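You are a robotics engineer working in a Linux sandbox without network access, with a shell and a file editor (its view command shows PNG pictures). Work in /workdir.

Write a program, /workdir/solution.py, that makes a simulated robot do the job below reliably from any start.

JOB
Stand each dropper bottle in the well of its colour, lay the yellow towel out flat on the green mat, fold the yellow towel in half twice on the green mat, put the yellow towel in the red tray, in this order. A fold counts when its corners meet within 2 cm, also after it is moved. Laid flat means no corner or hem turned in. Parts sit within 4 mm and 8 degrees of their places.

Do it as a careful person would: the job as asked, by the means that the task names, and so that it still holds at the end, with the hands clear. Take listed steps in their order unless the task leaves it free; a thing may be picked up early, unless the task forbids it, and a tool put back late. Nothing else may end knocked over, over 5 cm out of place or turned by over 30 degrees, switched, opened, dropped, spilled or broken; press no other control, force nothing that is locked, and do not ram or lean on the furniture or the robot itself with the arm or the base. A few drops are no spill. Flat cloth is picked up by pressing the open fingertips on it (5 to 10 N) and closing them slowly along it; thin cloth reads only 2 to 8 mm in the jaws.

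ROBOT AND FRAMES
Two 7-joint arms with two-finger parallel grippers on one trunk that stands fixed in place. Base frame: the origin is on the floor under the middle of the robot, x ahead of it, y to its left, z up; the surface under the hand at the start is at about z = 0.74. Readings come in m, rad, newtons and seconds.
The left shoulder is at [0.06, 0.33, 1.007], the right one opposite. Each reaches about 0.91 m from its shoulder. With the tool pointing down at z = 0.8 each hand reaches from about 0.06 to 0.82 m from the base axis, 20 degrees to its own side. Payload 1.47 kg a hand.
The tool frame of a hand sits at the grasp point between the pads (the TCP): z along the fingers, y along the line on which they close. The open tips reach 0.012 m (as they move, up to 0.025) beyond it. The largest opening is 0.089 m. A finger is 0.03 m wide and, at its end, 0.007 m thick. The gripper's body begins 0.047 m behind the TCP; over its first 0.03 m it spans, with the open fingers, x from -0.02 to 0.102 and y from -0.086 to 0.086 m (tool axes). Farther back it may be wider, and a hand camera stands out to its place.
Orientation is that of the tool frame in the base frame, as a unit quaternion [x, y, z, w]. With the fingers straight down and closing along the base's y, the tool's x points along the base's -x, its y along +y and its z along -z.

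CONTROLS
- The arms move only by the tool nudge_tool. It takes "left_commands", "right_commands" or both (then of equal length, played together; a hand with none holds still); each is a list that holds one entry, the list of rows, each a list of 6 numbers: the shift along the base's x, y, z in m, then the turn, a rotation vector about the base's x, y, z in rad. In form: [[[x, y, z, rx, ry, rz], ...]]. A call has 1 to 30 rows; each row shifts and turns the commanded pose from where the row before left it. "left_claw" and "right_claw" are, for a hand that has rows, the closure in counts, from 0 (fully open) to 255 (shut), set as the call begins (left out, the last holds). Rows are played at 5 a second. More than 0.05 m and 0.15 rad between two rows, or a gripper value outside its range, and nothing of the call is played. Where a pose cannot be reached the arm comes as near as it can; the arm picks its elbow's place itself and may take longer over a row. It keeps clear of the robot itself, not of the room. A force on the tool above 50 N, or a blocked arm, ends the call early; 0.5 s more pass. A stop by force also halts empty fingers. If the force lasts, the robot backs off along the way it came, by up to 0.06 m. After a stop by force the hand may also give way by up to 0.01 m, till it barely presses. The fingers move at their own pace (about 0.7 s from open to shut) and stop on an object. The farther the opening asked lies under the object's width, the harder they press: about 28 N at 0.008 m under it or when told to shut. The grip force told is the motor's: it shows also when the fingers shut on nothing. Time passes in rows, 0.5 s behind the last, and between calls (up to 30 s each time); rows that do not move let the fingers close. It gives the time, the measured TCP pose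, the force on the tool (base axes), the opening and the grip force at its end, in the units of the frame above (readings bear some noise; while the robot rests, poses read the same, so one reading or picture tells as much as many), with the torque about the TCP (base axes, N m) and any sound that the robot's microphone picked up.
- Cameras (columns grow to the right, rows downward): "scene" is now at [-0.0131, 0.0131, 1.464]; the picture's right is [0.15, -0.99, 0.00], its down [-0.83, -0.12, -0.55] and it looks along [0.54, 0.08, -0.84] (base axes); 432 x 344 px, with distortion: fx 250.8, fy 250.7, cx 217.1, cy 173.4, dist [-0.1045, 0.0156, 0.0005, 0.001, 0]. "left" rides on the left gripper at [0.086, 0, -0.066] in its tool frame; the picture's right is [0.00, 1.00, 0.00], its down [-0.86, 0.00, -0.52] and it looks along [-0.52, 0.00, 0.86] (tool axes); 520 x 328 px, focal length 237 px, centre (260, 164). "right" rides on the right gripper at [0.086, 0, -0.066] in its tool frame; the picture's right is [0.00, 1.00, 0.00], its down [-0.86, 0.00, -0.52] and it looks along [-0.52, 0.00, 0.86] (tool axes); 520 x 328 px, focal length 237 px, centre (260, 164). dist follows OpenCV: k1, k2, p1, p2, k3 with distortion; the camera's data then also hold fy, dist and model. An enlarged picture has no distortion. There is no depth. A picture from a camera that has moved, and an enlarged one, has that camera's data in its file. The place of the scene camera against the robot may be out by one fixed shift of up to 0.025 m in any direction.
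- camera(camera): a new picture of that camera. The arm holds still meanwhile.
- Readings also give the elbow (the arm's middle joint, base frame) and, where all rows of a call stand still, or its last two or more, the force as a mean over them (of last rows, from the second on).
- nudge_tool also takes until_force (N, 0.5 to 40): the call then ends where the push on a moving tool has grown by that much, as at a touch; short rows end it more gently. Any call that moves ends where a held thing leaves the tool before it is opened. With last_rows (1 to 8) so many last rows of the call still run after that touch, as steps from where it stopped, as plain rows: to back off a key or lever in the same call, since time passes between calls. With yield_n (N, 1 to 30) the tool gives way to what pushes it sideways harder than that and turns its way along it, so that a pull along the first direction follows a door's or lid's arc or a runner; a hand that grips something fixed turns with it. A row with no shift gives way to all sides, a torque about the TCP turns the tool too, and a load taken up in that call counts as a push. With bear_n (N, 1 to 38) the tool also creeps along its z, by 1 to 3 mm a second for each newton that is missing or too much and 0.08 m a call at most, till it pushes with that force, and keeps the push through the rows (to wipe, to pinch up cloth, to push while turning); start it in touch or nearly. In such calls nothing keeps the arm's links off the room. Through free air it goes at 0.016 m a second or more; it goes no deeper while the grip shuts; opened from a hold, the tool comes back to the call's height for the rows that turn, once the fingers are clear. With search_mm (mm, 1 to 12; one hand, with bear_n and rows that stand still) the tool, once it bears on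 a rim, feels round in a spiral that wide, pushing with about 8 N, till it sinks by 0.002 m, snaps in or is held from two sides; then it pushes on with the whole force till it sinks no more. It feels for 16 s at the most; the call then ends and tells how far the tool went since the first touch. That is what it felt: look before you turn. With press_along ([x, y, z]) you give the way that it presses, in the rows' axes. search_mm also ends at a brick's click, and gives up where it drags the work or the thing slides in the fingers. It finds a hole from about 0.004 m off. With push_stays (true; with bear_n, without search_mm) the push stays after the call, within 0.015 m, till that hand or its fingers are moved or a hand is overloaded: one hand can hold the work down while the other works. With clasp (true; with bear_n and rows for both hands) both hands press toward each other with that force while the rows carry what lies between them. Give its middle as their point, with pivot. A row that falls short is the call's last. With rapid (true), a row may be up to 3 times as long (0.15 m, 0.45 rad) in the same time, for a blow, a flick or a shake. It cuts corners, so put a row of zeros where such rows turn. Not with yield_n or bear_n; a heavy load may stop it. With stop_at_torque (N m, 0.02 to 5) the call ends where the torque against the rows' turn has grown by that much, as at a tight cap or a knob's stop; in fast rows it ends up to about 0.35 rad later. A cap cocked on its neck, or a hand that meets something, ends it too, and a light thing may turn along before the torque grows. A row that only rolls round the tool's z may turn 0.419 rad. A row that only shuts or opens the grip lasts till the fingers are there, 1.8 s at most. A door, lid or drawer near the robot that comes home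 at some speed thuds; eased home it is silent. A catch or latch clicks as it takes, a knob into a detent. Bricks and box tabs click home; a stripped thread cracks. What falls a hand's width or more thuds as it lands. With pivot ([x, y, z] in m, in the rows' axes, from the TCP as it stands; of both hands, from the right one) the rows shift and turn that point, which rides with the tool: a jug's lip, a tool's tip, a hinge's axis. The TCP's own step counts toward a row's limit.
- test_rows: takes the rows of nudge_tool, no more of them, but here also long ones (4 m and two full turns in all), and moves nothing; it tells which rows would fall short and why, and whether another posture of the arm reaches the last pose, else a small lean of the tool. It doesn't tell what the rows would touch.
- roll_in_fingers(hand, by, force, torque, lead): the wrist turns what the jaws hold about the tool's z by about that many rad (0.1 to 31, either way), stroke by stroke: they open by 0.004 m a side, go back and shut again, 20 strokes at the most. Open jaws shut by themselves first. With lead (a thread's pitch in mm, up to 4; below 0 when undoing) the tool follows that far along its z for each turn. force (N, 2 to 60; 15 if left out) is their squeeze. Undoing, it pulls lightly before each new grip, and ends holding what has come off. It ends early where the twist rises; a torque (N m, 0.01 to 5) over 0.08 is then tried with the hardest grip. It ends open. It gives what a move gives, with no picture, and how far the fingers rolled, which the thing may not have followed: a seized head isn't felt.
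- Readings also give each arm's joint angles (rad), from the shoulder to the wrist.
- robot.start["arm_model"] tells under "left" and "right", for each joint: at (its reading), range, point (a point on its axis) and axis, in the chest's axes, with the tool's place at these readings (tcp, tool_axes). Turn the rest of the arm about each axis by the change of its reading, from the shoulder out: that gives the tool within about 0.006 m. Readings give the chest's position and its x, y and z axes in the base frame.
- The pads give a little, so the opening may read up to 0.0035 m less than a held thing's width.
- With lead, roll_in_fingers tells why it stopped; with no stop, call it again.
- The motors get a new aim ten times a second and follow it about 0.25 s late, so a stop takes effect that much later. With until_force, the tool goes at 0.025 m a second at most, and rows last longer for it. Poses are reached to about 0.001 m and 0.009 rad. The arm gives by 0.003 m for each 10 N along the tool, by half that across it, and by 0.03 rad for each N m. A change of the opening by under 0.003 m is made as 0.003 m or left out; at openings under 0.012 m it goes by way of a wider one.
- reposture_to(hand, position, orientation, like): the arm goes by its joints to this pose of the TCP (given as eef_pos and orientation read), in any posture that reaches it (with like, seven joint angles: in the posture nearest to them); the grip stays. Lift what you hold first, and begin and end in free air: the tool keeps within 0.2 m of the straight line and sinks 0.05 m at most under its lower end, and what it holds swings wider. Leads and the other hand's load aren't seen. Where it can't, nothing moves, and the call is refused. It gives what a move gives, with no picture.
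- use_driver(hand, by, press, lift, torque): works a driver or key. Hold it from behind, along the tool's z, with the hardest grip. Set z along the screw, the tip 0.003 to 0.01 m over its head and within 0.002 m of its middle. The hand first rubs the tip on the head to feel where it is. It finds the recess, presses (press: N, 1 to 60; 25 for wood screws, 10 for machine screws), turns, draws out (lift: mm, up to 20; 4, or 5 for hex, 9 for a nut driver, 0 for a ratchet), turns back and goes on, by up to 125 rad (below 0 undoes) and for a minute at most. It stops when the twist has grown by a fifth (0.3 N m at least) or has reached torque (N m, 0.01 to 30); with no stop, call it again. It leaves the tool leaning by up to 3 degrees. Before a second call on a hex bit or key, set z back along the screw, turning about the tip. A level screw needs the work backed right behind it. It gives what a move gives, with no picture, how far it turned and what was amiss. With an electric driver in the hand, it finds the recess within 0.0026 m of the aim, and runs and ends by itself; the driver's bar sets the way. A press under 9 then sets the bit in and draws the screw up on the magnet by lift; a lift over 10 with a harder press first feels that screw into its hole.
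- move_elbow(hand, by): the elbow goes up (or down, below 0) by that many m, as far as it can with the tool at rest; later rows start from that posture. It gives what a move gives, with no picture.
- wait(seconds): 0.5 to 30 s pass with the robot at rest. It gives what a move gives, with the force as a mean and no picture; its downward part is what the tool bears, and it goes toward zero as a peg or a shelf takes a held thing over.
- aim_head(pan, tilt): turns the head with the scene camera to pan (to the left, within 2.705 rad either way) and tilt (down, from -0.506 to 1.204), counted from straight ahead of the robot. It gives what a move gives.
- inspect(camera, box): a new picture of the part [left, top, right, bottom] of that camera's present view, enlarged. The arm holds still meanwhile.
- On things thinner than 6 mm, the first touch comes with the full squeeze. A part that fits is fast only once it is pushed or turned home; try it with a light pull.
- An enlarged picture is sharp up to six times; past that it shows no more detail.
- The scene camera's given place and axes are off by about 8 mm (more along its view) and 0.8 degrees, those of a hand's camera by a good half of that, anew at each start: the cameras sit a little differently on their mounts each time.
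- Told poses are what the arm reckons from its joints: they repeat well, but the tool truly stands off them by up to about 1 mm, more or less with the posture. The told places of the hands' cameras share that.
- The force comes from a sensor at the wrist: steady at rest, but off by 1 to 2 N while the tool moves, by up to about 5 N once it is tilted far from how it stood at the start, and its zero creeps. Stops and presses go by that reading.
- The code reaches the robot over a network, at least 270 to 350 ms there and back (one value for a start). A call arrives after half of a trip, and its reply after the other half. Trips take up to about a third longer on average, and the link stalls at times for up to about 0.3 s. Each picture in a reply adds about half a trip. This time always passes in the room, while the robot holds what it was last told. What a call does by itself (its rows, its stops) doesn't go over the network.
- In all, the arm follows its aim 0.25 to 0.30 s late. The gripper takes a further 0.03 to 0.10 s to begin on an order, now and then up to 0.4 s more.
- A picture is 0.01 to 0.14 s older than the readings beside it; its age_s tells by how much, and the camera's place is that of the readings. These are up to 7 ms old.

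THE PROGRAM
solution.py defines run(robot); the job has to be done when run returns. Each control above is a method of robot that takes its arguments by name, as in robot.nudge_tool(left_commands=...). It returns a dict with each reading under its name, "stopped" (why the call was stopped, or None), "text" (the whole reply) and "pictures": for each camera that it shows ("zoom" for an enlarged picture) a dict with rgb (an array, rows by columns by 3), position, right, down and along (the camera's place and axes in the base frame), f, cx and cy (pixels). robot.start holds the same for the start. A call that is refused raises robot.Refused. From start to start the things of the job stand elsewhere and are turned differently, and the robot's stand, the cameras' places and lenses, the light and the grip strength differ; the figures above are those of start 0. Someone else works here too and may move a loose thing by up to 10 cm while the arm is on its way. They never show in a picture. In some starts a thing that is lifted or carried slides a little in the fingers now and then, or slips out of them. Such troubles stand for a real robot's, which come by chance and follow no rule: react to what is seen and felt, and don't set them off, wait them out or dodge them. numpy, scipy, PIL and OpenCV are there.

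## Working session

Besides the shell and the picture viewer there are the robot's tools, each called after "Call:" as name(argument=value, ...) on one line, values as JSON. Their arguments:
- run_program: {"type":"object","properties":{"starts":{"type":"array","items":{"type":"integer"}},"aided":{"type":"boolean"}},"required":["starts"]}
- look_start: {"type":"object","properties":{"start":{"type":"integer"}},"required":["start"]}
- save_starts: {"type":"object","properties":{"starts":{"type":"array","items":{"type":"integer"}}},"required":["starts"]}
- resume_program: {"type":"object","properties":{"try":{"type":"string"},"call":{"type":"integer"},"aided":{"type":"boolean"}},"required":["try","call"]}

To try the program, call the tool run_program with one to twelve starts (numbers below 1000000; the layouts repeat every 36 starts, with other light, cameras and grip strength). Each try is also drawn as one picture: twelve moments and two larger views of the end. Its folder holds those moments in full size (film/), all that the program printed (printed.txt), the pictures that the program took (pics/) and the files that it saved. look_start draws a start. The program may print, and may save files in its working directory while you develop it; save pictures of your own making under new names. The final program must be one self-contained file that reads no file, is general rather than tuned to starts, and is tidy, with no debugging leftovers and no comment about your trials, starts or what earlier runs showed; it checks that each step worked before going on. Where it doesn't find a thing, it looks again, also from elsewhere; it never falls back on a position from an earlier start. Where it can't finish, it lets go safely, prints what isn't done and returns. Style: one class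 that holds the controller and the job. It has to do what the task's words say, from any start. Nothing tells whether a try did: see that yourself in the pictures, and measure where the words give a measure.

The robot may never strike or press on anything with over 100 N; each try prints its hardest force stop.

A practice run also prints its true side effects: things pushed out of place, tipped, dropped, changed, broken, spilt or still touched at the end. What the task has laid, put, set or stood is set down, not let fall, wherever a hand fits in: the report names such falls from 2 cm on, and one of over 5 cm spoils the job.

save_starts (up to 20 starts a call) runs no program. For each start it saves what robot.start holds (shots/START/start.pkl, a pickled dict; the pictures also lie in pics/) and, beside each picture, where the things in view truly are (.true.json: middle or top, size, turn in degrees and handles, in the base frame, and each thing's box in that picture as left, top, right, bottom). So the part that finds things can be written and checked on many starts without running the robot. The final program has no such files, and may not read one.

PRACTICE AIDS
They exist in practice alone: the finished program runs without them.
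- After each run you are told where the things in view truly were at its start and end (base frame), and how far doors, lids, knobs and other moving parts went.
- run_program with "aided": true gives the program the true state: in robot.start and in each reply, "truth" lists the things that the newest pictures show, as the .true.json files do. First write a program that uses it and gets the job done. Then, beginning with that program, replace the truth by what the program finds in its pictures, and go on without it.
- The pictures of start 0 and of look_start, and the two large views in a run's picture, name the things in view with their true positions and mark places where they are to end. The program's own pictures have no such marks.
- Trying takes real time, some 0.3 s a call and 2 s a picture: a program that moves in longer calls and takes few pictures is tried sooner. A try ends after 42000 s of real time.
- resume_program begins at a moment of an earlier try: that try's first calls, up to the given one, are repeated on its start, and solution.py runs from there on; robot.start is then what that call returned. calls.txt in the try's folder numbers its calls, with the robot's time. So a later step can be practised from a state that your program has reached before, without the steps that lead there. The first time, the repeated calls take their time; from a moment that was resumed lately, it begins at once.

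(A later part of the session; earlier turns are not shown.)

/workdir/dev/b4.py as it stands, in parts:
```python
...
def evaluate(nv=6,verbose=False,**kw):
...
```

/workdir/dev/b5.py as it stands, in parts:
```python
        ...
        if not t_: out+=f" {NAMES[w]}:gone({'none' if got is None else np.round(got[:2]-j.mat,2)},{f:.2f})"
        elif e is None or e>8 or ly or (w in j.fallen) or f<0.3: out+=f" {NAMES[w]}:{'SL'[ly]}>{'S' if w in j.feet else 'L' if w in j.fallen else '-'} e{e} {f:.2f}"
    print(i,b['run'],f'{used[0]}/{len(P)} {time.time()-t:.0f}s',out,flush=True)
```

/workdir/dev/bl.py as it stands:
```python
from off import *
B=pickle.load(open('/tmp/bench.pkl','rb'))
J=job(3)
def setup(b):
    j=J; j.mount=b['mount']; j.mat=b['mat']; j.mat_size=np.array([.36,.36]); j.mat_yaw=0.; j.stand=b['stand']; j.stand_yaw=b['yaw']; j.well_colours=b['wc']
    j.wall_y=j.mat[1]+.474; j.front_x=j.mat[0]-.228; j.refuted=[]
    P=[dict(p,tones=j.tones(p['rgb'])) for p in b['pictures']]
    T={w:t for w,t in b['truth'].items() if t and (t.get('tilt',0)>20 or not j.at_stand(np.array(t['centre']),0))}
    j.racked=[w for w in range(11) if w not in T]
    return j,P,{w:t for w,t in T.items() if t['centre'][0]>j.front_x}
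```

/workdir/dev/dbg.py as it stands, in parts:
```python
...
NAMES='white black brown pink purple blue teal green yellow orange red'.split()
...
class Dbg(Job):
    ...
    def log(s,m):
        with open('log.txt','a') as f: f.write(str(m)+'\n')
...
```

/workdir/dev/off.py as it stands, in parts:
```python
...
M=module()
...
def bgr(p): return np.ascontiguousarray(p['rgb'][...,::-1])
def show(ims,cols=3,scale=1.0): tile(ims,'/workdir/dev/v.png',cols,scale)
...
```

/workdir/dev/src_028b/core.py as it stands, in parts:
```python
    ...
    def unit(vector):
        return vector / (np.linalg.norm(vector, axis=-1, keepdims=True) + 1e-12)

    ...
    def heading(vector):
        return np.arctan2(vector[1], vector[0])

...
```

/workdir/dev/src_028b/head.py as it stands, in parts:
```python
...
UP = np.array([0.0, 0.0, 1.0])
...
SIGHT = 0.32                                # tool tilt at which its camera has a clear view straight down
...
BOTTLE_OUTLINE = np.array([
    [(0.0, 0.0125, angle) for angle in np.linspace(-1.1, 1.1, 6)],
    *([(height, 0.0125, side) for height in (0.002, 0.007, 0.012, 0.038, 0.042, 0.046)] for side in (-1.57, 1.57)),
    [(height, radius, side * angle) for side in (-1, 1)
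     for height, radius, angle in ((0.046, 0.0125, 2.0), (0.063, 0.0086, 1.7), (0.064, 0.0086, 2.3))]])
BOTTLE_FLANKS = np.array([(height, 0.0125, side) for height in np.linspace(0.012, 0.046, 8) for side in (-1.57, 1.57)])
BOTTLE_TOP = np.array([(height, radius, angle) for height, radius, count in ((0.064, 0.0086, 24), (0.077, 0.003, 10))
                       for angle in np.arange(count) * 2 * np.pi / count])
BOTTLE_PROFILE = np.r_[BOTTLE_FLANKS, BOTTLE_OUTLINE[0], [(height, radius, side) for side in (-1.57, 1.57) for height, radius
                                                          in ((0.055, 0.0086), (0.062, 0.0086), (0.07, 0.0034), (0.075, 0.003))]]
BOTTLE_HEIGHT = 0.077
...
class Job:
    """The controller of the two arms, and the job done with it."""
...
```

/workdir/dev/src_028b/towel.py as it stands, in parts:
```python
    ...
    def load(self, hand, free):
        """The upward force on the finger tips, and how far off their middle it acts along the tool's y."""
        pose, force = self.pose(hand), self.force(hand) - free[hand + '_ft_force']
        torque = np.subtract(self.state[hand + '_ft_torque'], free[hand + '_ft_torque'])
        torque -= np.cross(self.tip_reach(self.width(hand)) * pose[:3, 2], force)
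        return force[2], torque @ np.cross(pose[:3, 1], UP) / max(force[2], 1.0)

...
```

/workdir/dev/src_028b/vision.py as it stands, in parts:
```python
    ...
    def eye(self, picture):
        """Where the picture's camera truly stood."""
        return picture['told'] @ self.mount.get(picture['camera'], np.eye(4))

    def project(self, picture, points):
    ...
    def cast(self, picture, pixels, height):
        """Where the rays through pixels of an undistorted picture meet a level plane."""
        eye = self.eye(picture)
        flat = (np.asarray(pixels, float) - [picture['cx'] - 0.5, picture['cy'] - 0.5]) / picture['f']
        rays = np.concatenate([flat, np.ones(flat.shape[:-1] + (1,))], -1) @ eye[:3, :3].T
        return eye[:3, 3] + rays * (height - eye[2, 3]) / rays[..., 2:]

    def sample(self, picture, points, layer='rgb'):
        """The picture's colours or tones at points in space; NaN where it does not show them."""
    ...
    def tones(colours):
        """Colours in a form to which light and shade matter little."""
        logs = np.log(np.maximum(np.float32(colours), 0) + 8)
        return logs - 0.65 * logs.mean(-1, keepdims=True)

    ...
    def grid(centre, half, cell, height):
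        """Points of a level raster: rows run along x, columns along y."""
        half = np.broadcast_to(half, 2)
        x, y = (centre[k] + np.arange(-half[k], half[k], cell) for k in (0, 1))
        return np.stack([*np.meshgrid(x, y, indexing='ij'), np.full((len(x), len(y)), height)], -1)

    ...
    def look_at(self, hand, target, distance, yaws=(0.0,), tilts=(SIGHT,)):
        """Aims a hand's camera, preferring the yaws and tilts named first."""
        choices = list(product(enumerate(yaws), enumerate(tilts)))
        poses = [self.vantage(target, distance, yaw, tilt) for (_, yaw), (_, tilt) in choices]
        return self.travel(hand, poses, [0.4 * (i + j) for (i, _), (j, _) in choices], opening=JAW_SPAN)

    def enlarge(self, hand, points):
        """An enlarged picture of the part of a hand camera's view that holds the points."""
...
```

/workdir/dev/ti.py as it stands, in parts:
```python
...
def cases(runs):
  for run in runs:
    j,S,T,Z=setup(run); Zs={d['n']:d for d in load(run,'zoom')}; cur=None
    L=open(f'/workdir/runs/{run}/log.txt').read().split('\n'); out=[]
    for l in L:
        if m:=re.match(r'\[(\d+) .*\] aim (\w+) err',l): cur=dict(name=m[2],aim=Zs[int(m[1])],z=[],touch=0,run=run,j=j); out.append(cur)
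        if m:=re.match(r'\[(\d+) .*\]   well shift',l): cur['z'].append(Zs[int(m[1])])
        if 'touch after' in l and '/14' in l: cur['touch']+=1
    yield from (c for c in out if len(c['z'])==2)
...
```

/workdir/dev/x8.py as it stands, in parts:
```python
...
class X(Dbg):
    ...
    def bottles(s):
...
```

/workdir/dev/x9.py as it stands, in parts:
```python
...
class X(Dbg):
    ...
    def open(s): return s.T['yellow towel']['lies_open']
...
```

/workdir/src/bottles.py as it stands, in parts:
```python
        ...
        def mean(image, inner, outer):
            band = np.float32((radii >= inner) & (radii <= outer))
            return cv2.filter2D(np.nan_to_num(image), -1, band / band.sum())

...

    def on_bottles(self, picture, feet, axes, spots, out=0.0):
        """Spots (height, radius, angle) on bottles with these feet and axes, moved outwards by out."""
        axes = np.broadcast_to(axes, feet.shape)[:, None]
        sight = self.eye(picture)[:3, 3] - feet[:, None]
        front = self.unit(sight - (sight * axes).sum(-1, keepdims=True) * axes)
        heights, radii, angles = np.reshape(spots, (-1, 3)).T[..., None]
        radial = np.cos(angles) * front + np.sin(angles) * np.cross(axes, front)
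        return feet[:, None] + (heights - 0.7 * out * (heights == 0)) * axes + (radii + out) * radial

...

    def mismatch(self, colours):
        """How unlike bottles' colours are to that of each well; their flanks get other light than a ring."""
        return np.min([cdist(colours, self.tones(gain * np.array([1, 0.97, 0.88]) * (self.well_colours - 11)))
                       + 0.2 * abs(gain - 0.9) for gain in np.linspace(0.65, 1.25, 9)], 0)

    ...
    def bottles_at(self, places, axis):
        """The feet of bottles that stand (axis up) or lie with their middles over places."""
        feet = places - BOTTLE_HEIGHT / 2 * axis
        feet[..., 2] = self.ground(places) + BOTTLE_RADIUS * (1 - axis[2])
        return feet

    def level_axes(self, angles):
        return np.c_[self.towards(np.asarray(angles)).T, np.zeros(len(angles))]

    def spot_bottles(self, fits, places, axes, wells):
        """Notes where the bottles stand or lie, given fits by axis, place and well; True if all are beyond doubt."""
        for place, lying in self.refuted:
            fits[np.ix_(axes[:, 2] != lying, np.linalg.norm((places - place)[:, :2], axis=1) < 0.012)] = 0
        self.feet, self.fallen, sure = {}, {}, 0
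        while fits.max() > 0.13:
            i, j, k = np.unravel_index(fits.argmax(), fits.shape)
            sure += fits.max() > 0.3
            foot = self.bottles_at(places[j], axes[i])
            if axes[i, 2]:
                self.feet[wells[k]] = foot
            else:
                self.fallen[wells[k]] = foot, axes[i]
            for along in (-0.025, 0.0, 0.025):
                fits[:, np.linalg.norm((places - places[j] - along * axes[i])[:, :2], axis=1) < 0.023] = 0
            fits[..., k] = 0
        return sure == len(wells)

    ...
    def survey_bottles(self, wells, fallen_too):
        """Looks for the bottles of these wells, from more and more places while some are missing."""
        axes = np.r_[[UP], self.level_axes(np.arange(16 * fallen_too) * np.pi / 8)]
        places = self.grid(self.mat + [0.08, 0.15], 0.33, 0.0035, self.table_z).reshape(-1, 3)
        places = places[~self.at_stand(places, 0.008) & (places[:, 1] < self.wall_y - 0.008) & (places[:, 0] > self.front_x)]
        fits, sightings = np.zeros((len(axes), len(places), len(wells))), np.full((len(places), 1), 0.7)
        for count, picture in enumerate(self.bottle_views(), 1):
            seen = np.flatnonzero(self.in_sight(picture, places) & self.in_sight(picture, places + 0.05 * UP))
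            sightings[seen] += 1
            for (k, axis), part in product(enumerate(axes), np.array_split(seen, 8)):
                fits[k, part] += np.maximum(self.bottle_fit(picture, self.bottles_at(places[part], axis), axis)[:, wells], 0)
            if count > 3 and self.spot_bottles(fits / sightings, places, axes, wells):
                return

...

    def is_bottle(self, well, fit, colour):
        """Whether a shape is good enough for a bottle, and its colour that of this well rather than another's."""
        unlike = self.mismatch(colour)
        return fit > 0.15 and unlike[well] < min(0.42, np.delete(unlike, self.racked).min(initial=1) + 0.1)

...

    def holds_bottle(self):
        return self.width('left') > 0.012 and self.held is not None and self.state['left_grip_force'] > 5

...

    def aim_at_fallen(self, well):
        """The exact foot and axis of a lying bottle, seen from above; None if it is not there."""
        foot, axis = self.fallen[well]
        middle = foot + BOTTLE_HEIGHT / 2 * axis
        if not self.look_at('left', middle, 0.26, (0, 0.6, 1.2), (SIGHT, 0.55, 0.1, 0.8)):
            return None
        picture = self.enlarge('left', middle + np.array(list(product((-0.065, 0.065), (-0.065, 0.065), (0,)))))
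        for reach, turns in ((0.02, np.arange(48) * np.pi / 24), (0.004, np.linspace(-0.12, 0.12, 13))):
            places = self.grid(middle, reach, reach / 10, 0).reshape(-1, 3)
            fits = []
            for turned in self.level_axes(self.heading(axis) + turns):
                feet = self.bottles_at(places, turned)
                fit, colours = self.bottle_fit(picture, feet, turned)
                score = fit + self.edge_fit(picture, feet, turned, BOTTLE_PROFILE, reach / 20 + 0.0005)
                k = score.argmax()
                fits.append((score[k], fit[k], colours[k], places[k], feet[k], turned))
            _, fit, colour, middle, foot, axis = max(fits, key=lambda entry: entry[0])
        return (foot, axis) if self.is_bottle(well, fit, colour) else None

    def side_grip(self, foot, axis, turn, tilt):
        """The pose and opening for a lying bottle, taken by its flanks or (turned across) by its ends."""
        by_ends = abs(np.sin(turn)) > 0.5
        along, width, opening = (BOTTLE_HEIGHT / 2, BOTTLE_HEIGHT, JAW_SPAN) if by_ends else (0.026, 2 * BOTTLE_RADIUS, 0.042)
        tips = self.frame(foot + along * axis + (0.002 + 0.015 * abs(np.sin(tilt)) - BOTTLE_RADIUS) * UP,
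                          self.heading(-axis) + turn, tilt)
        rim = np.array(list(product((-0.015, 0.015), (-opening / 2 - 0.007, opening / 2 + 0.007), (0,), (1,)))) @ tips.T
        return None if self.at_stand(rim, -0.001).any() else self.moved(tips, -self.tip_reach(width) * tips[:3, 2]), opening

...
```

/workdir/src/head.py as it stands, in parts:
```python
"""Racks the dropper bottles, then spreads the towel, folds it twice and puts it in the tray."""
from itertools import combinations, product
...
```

View /workdir/dev/v.png

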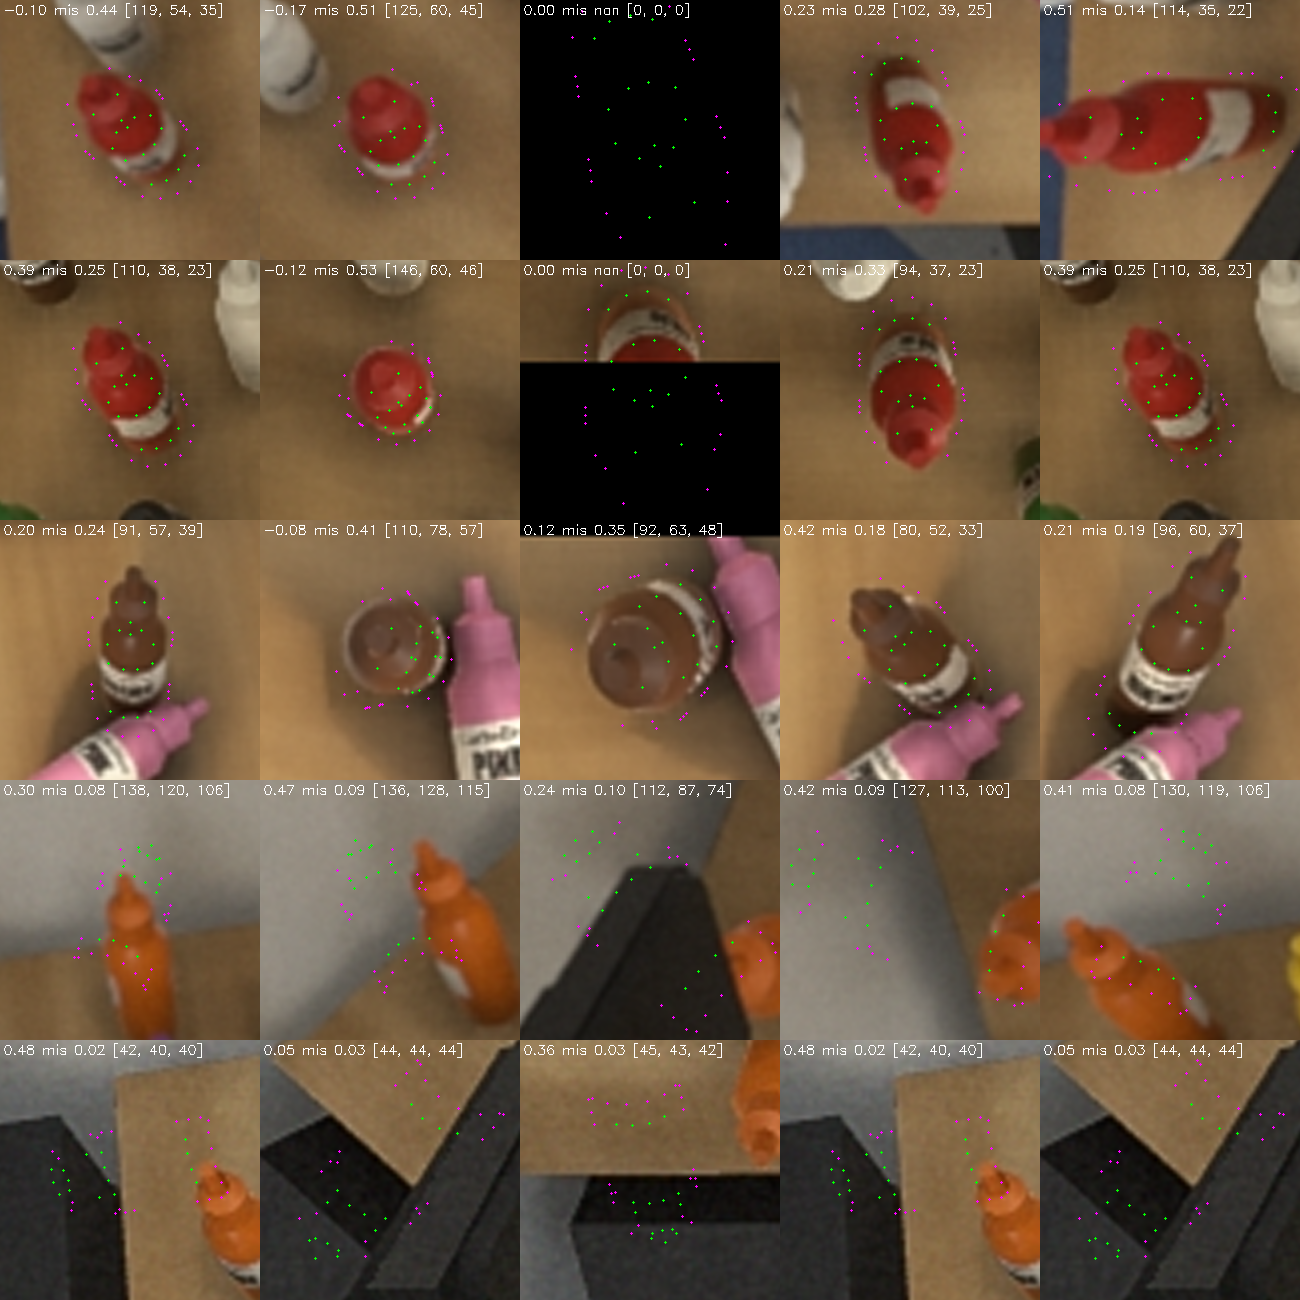

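```bash
cd /workdir/dev; python3 - <<'EOF'
import b4
from b4 import *
def score(c,j,nv,soft=.15,minw=.5,top=4,wid=.35,pw=4,prior=0.7,floor=0,wfoot=1,sq=1):
    I,O=np.float32(c['I'][:nv]),np.float32(c['O'][:nv]); ti,to=j.tones(I),j.tones(O); m=np.median(ti[:,:,top:],2)[:,:,None]
    wi=np.linalg.norm(ti-m,axis=-1).reshape(len(I),-1,4,4).mean(3); wo=np.linalg.norm(to-m,axis=-1).reshape(len(I),-1,4,6)
    parts=np.nan_to_num((wo-wi[...,None])/(wo+wi[...,None]+soft)).mean(3); f=(1-minw)*parts.mean(2)+minw*parts.min(2)
    seen=np.isfinite(m[:,:,0,0]); mis=j.mismatch(np.nan_to_num(m.reshape(-1,3))).reshape(len(I),-1,11)
    s=np.maximum(f,floor)[...,None]/(1+(mis/wid)**pw)*seen[...,None]
    return np.nansum(s,0)/(seen.sum(0)[:,None]+prior)
b4.score=score
b4.evaluate(6,True)
for kw in (dict(top=0),dict(minw=.25),dict(minw=0),dict(wid=.25),dict(wid=.3,pw=2),dict(wid=.45),dict(soft=.3),dict(floor=-.1)): b4.evaluate(6,**kw)
EOF
```

```text
    [-1.    0.05] (2, 'teal', (0, array([-0.16,  0.17])))
    [0.11 0.05] (18, 'brown', (0, array([-0.21,  0.31])))
    [0.19 0.13] (37, 'white', (0, array([-0.22,  0.46])))
    [0.18 0.12] (1, 'pink', (0, array([-0.15,  0.23])))
    [0.17 0.1 ] (12, 'white', (0, array([-0.18,  0.19])))
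    [0.27 0.2 ] (0, 'white', (0, array([0.05, 0.41])))
    [0.19 0.12] (12, 'black', (0, array([0.03, 0.31])))
    [0.21 0.14] (1, 'white', (0, array([-0.12,  0.19])))
    [0.12 0.19] (19, 'pink', (1, array([-0.07,  0.31])))
    [0.14 0.2 ] (18, 'pink', (1, array([-0.07,  0.31])))
    [0.15 0.17] (34, 'purple', (1, array([-0.04,  0.36])))
    [0.32 0.3 ] (31, 'white', (1, array([0.03, 0.31])))
    [0.24 0.22] (28, 'white', (1, array([0.19, 0.45])))
    [0.25 0.21] (26, 'white', (1, array([-0.19,  0.18])))
    [0.26 0.21] (27, 'white', (1, array([0.19, 0.45])))
    [0.22 0.16] (20, 'pink', (1, array([-0.07,  0.31])))
6 {}  | S n254 wrong 1 near 1 good p2 0.15 med 0.25 bad p50 0.07 p95 0.14 | L n37 wrong 3 near 5 good p2 0.14 med 0.29 bad p50 0.15 p95 0.22
6 {'top': 0}  | S n254 wrong 1 near 1 good p2 0.13 med 0.24 bad p50 0.07 p95 0.13 | L n37 wrong 2 near 3 good p2 0.14 med 0.27 bad p50 0.14 p95 0.22
6 {'minw': 0.25}  | S n254 wrong 1 near 1 good p2 0.18 med 0.31 bad p50 0.08 p95 0.16 | L n37 wrong 3 near 7 good p2 0.18 med 0.31 bad p50 0.22 p95 0.30
6 {'minw': 0}  | S n254 wrong 1 near 1 good p2 0.22 med 0.37 bad p50 0.10 p95 0.19 | L n37 wrong 4 near 12 good p2 0.23 med 0.36 bad p50 0.27 p95 0.39
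6 {'wid': 0.25}  | S n254 wrong 1 near 1 good p2 0.12 med 0.23 bad p50 0.05 p95 0.13 | L n37 wrong 3 near 5 good p2 0.14 med 0.24 bad p50 0.13 p95 0.21
6 {'wid': 0.3, 'pw': 2}  | S n254 wrong 1 near 1 good p2 0.12 med 0.23 bad p50 0.06 p95 0.12 | L n37 wrong 3 near 5 good p2 0.13 med 0.23 bad p50 0.12 p95 0.19
6 {'wid': 0.45}  | S n254 wrong 1 near 3 good p2 0.15 med 0.26 bad p50 0.08 p95 0.15 | L n37 wrong 3 near 6 good p2 0.14 med 0.30 bad p50 0.17 p95 0.22
6 {'soft': 0.3}  | S n254 wrong 1 near 1 good p2 0.12 med 0.22 bad p50 0.06 p95 0.12 | L n37 wrong 3 near 5 good p2 0.12 med 0.24 bad p50 0.13 p95 0.18
6 {'floor': -0.1}  | S n254 wrong 1 near 1 good p2 0.14 med 0.25 bad p50 0.07 p95 0.14 | L n37 wrong 3 near 5 good p2 0.13 med 0.29 bad p50 0.15 p95 0.22
```

```bash
cd /workdir; python3 - <<'EOF'
p='src/bottles.py'; s=open(p).read()
old=s[s.index("    def on_bottles(self"):s.index("    def mismatch(self")]
new='''    def on_bottles(self, picture, feet, axis, spots, out=0.0):
        """Spots (height, radius, angle) on bottles with these feet and this axis, moved outwards by out."""
        sight = self.eye(picture)[:3, 3] - feet
        front = self.unit(sight - np.outer(sight @ axis, axis))[:, None]
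        heights, radii, angles = np.reshape(spots, (-1, 3)).T[..., None]
        radial = np.cos(angles) * front + np.sin(angles) * np.cross(axis, front)
        return feet[:, None] + (heights - 0.7 * out * (heights == 0)) * axis + (radii + out) * radial

    def bottle_fit(self, picture, feet, axis=UP):
        """For each of the feet and each well, how clearly a bottle's shape stands out there in that well's colour.

        The faintest side counts less for a standing bottle, whose foot mirrors the table.
        """
        skin, around = (self.sample(picture, self.on_bottles(picture, feet, axis, spots, out), 'tones')
                        for spots, out in ((BOTTLE_SKIN, 0.0), (BOTTLE_OUTLINE, 0.003)))
        colours = np.median(skin, 1)
        within, without = (np.linalg.norm(tones - colours[:, None], axis=-1).reshape(len(feet), 4, -1)
                           for tones in (skin, around))
        within = within.mean(2, keepdims=True)
        sides = np.nan_to_num((without - within) / (without + within + 0.15)).mean(2)
        shape = sides.mean(1) + (0.5 - 0.3 * axis[2]) * (sides.min(1) - sides.mean(1))
        return np.nan_to_num(np.maximum(shape, 0)[:, None] / (1 + (self.mismatch(colours) / 0.38) ** 4))

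    def edge_fit(self, picture, feet, axis, spots, gap=0.0005):
        """The contrast across the outline of a bottle at each of the feet."""
        inner, outer = (self.sample(picture, self.on_bottles(picture, feet, axis, spots, out), 'tones')
                        for out in (-gap, gap))
        return np.nan_to_num(np.sqrt(np.linalg.norm(inner - outer, axis=-1))).mean(1)

'''
s=s.replace(old,new)
s=s.replace("np.linalg.norm((places - place)[:, :2], axis=1) < 0.012)] = 0","np.linalg.norm((places - place)[:, :2], axis=1) < 0.025)] *= 0.5")
s=s.replace("while fits.max() > 0.13:","while fits.max() > 0.1:").replace("sure += fits.max() > 0.3","sure += fits.max() > 0.2")
s=s.replace("np.maximum(self.bottle_fit(picture, self.bottles_at(places[part], axis), axis)[:, wells], 0)","self.bottle_fit(picture, self.bottles_at(places[part], axis), axis)[:, wells]")
open(p,'w').write(s)
EOF
cd dev; sed -i 's/or f<0.3:/or f<0.2:/' b5.py; (python3 b5.py $(seq 0 2 43) > /tmp/a.txt &  python3 b5.py $(seq 1 2 43) > /tmp/b.txt; wait); sort -n /tmp/a.txt /tmp/b.txt
```

```text
0 026_start18 4/4 0s 
1 026_start23 4/3 0s 
2 026_start5 4/3 0s 
3 026_start8 4/3 0s 
4 027_start13 9/9 1s  brown:S>S e5 0.20
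5 027_start13 4/10 5s 
6 027_start13 6/9 7s 
7 027_start13 4/10 5s 
8 027_start13 4/10 5s 
9 027_start18 4/3 0s 
10 027_start21 5/5 0s  black:S>S e1 0.19 red:S>S e3 0.18
11 027_start21 4/3 6s  pink:L>L e3 0.47
12 027_start5 4/3 0s  purple:S>S e13 0.31
13 027_start5 4/3 6s 
14 027_start5 4/3 5s 
16 028_start13 9/9 1s  brown:S>S e3 0.19
17 028_start13 6/9 8s 
18 028_start13 10/10 15s  brown:S>S e4 0.18 pink:L>L e20 0.19
19 028_start13 9/9 14s  black:L>L e3 0.26 brown:S>S e4 0.17 pink:L>L e20 0.18
20 028_start13 9/9 13s  black:L>L e3 0.28 brown:S>S e4 0.18 pink:L>L e2 0.24
21 028_start13 9/9 13s  black:L>L e3 0.30 brown:S>S e4 0.19 pink:L>L e2 0.35
22 028_start13 4/9 5s  black:L>L e3 0.27
23 028_start13 4/9 4s  black:L>L e3 0.25
24 028_start21 4/4 0s  black:S>S e1 0.18 red:S>S e2 0.19
25 028_start21 4/4 5s  white:L>L e7 0.32 black:S>S e1 0.20
26 028_start21 4/4 4s  white:L>L e10 0.30
27 028_start21 4/4 5s  white:L>L e7 0.31 blue:L>L e2 0.42
28 028_start21 4/3 5s  white:L>S e27 0.34 blue:L>L e5 0.37 teal:L>L e3 0.28
29 028_start21 4/3 6s  white:L>L e8 0.40 blue:L>L e2 0.36 teal:L>L e3 0.27 orange:L>L e2 0.33
30 028_start21 4/3 5s  white:L>L e8 0.37 blue:L>L e5 0.37 teal:L>L e3 0.28 orange:L>L e2 0.32
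31 028_start21 4/4 5s  white:L>L e8 0.41 blue:L>L e5 0.37 teal:L>L e3 0.24 orange:L>L e2 0.31
32 028_start30 5/5 1s  brown:S>S e1 0.17 red:S>S e4 0.12
33 028_start30 8/8 12s  white:L>L e346 0.22
34 028_start30 5/5 7s  white:L>L e313 0.20 purple:L>L e3 0.19 red:S>S e5 0.19
35 028_start30 5/5 6s  white:L>L e354 0.20 purple:L>L e4 0.36 green:L>L e2 0.39 red:S>S e4 0.18
36 028_start30 8/8 11s  white:L>L e352 0.21 purple:L>L e3 0.40 green:L>L e2 0.43
37 028_start5 4/4 0s 
38 028_start5 4/9 5s  black:L>L e3 0.23
39 028_start5 9/9 11s  black:L>L e3 0.28 blue:gone([-0.22  0.29],0.16)
40 028_start5 9/9 11s  black:L>L e3 0.34 blue:gone([-0.22  0.29],0.16)
41 028_start5 9/9 11s  blue:gone([-0.22  0.29],0.16)
42 028_start5 9/9 11s  blue:gone([-0.23  0.29],0.16)
43 028_start5 9/9 12s  blue:gone([-0.22  0.28],0.16)
```

```bash
cd /workdir; python3 - <<'EOF'
p='src/bottles.py'; s=open(p).read()
s=s.replace("while fits.max() > 0.1:","while fits.max() > 0.08:").replace("sure += fits.max() > 0.2","sure += fits.max() > 0.17")
old=s[s.index("    def is_bottle(self"):s.index("    def holds_bottle(self")]
new='''    def is_bottle(self, well, fits):
        """Whether the best of these fits is good enough for the bottle of a well, and not rather another's."""
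        best = fits[fits[:, well].argmax()]
        return best[well] > max(0.14, 0.8 * np.delete(best, self.racked).max())

    def aim_at_bottle(self, well):
        """The exact foot of a bottle below the hand; None if it is no longer there."""
        foot = self.feet[well]
        picture = self.enlarge('left', foot + np.array(list(product((-0.036, 0.036), (-0.036, 0.036), (0, 0.08)))))
        feet = self.bottles_at(self.grid(foot, 0.018, 0.001, 0).reshape(-1, 3), UP)
        fits = self.bottle_fit(picture, feet)
        if not self.is_bottle(well, fits):
            return None
        spots = np.r_[BOTTLE_TOP, BOTTLE_FLANKS]
        foot = feet[np.argmax(fits[:, well] + 2 * self.edge_fit(picture, feet, UP, spots, 0.001))]
        feet = self.grid(foot, 0.002, 0.0001, foot[2]).reshape(-1, 3)
        return feet[self.edge_fit(picture, feet, UP, spots, 0.0004).argmax()]

'''
s=s.replace(old,new)
old=s[s.index("    def aim_at_fallen(self"):s.index("    def side_grip(self")]
new='''    def aim_at_fallen(self, well):
        """The exact foot and axis of a lying bottle, seen from above; None if it is not there."""
        foot, axis = self.fallen[well]
        middle = foot + BOTTLE_HEIGHT / 2 * axis
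        if not self.look_at('left', middle, 0.26, (0, 0.6, 1.2), (SIGHT, 0.55, 0.1, 0.8)):
            return None
        picture = self.enlarge('left', middle + np.array(list(product((-0.065, 0.065), (-0.065, 0.065), (0,)))))
        for reach, turns in ((0.026, np.arange(48) * np.pi / 24), (0.004, np.linspace(-0.12, 0.12, 13))):
            places, found = self.grid(middle, reach, reach / 16, 0).reshape(-1, 3), []
            for turned in self.level_axes(self.heading(axis) + turns):
                feet = self.bottles_at(places, turned)
                fits = self.bottle_fit(picture, feet, turned)
                score = np.sqrt(fits[:, well]) * self.edge_fit(picture, feet, turned, BOTTLE_PROFILE, reach / 30 + 0.0005) ** 2
                k = score.argmax()
                found.append((score[k], fits[[k]], places[k], feet[k], turned))
            _, fits, middle, foot, axis = max(found, key=lambda entry: entry[0])
        return (foot, axis) if self.is_bottle(well, fits) else None

'''
s=s.replace(old,new)
open(p,'w').write(s)
EOF
cd dev; cat > b7.py <<'EOF'
from bl import *
import re
ims=[]; rng=np.random.default_rng(0)
for run in sorted({b['run'] for b in B}):
    b=[b for b in B if b['run']==run][0]; j,_,_=setup(b); j.racked=[]; Z={z['n']:z for z in load(run,'zoom')}; out=''
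    j.look_at=lambda *a,**k: True
    for n,f,name in re.findall(r'\[(\d+) t=\d+ r=\d+\] aim (fallen )?(\w+)',open(f'/workdir/runs/{run}/log.txt').read()):
        z=Z.get(int(n)); 
        if not z or name not in NAMES: continue
        w=NAMES.index(name); t=z['truth'][name+' dropper bottle']; c=np.array(t['centre']); p=z['pic']; j.enlarge=lambda *a: p
        ctr=j.cast(p,[p['rgb'].shape[1]/2,p['rgb'].shape[0]/2],0.752 if f else .78); there=np.linalg.norm(ctr[:2]-c[:2])<0.05 and c[2]>.7
        guess=(c if there else ctr)+[*rng.normal(0,.004,2),0]; rec=[]
        j.is_bottle=lambda w,F: (rec.append(F[F[:,w].argmax()]),M.Job.is_bottle(j,w,F))[1]
        if f:
            ax=np.array([1.,0,0]); j.fallen={w:(j.bottles_at(guess,ax),ax)}; r=j.aim_at_fallen(w)
            out+=f"\n    L {name} {'there' if there else 'ABSENT'} {rec[0][w]:.2f}/{rec[0].max():.2f} "+('none' if r is None else f"e{np.round(1000*(r[0]+.0385*r[1]-c)[:2],1)} ang {np.degrees(j.heading(r[1])):.0f} yaw {t['yaw']}")
            im=bgr(p)
            if r is not None:
                for q in j.project(p,j.on_bottles(p,r[0][None],r[1],M.BOTTLE_PROFILE))[0]: cv2.circle(im,tuple(int(round(v)) for v in q),2,(255,0,255),-1)
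            ims.append(im)
        else:
            j.feet={w:j.bottles_at(guess,M.UP)}; r=j.aim_at_bottle(w); st=there and t.get('tilt',0)<20
            e=None if r is None else np.linalg.norm(r[:2]-c[:2])*1000
            if not st or e is None or e>2 or rec[0][w]<0.25 or rec[0][w]<rec[0].max(): out+=f" {name}({'S' if st else 'NOT'} {rec[0][w]:.2f}/{rec[0].max():.2f} e{e if e is None else round(e,1)})"
    print(run,out)
show(ims[:20],5,0.6)
EOF
python3 b7.py
```

```text
026_start18  white(NOT 0.15/0.15 e304.3) white(NOT 0.16/0.16 e305.8)
026_start23 
026_start5 
026_start8 
027_start13 
027_start18 
027_start21  pink(NOT 0.16/0.18 e7.2) pink(NOT 0.19/0.19 e17.7) pink(NOT 0.20/0.20 e18.5) pink(NOT 0.15/0.17 e28.2) pink(NOT 0.19/0.19 e18.0) pink(NOT 0.14/0.16 e7.7) pink(NOT 0.19/0.19 e20.5) pink(NOT 0.20/0.20 e18.1) pink(NOT 0.19/0.20 e22.9)
027_start5  teal(S 0.47/0.47 e2.2) green(S 0.42/0.42 e2.1) yellow(S 0.49/0.49 e2.1) orange(S 0.55/0.55 e2.2)
028_start13 
    L black there 0.46/0.46 e[ 1.1 -1. ] ang 0 yaw 90.0
    L pink there 0.42/0.42 e[ 1.2 -0. ] ang 26 yaw -64.0
    L pink there 0.54/0.54 e[0.5 0.1] ang 135 yaw 45.0
028_start21 
    L white there 0.53/0.53 e[-0.4 -0.2] ang 81 yaw -9.0
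    L white there 0.53/0.53 e[-0.5 -0.2] ang 81 yaw -9.0
    L white there 0.59/0.59 e[-0.7 -0. ] ang 65 yaw -25.0 white(NOT 0.21/0.21 e22.8) white(NOT 0.21/0.21 e14.7)
    L white there 0.57/0.57 e[-0.3  0.3] ang 65 yaw -25.0
    L white there 0.44/0.44 e[-0.8  0. ] ang 65 yaw -25.0 white(NOT 0.25/0.25 e16.7) white(NOT 0.21/0.21 e21.8)
028_start30  white(NOT 0.24/0.24 e191.2) white(NOT 0.19/0.19 e209.2)
    L white ABSENT 0.26/0.26 e[-311.3 -179.3] ang -95 yaw -88.0
    L white ABSENT 0.16/0.16 e[-306.8 -185.6] ang -119 yaw -88.0
    L white ABSENT 0.24/0.24 e[-290.3 -215.7] ang 90 yaw -88.0
    L white ABSENT 0.26/0.26 e[-311.1 -213.1] ang -95 yaw -88.0
    L white ABSENT 0.28/0.28 e[-311.  -218.8] ang -95 yaw -88.0
    L white ABSENT 0.23/0.23 e[-312.1 -217.9] ang -90 yaw -88.0
    L white ABSENT 0.07/0.17 none
    L white ABSENT 0.25/0.25 e[-287.7 -181.7] ang 87 yaw -88.0
    L white ABSENT 0.27/0.27 e[-311.8 -202. ] ang -93 yaw -88.0
028_start5  black(NOT 0.23/0.23 e19.0) orange(S 0.54/0.54 e2.0)
    L black there 0.38/0.38 e[-0.6  0.7] ang 177 yaw -93.0
    L black there 0.31/0.31 e[-0.9  1.3] ang 135 yaw -135.0
```

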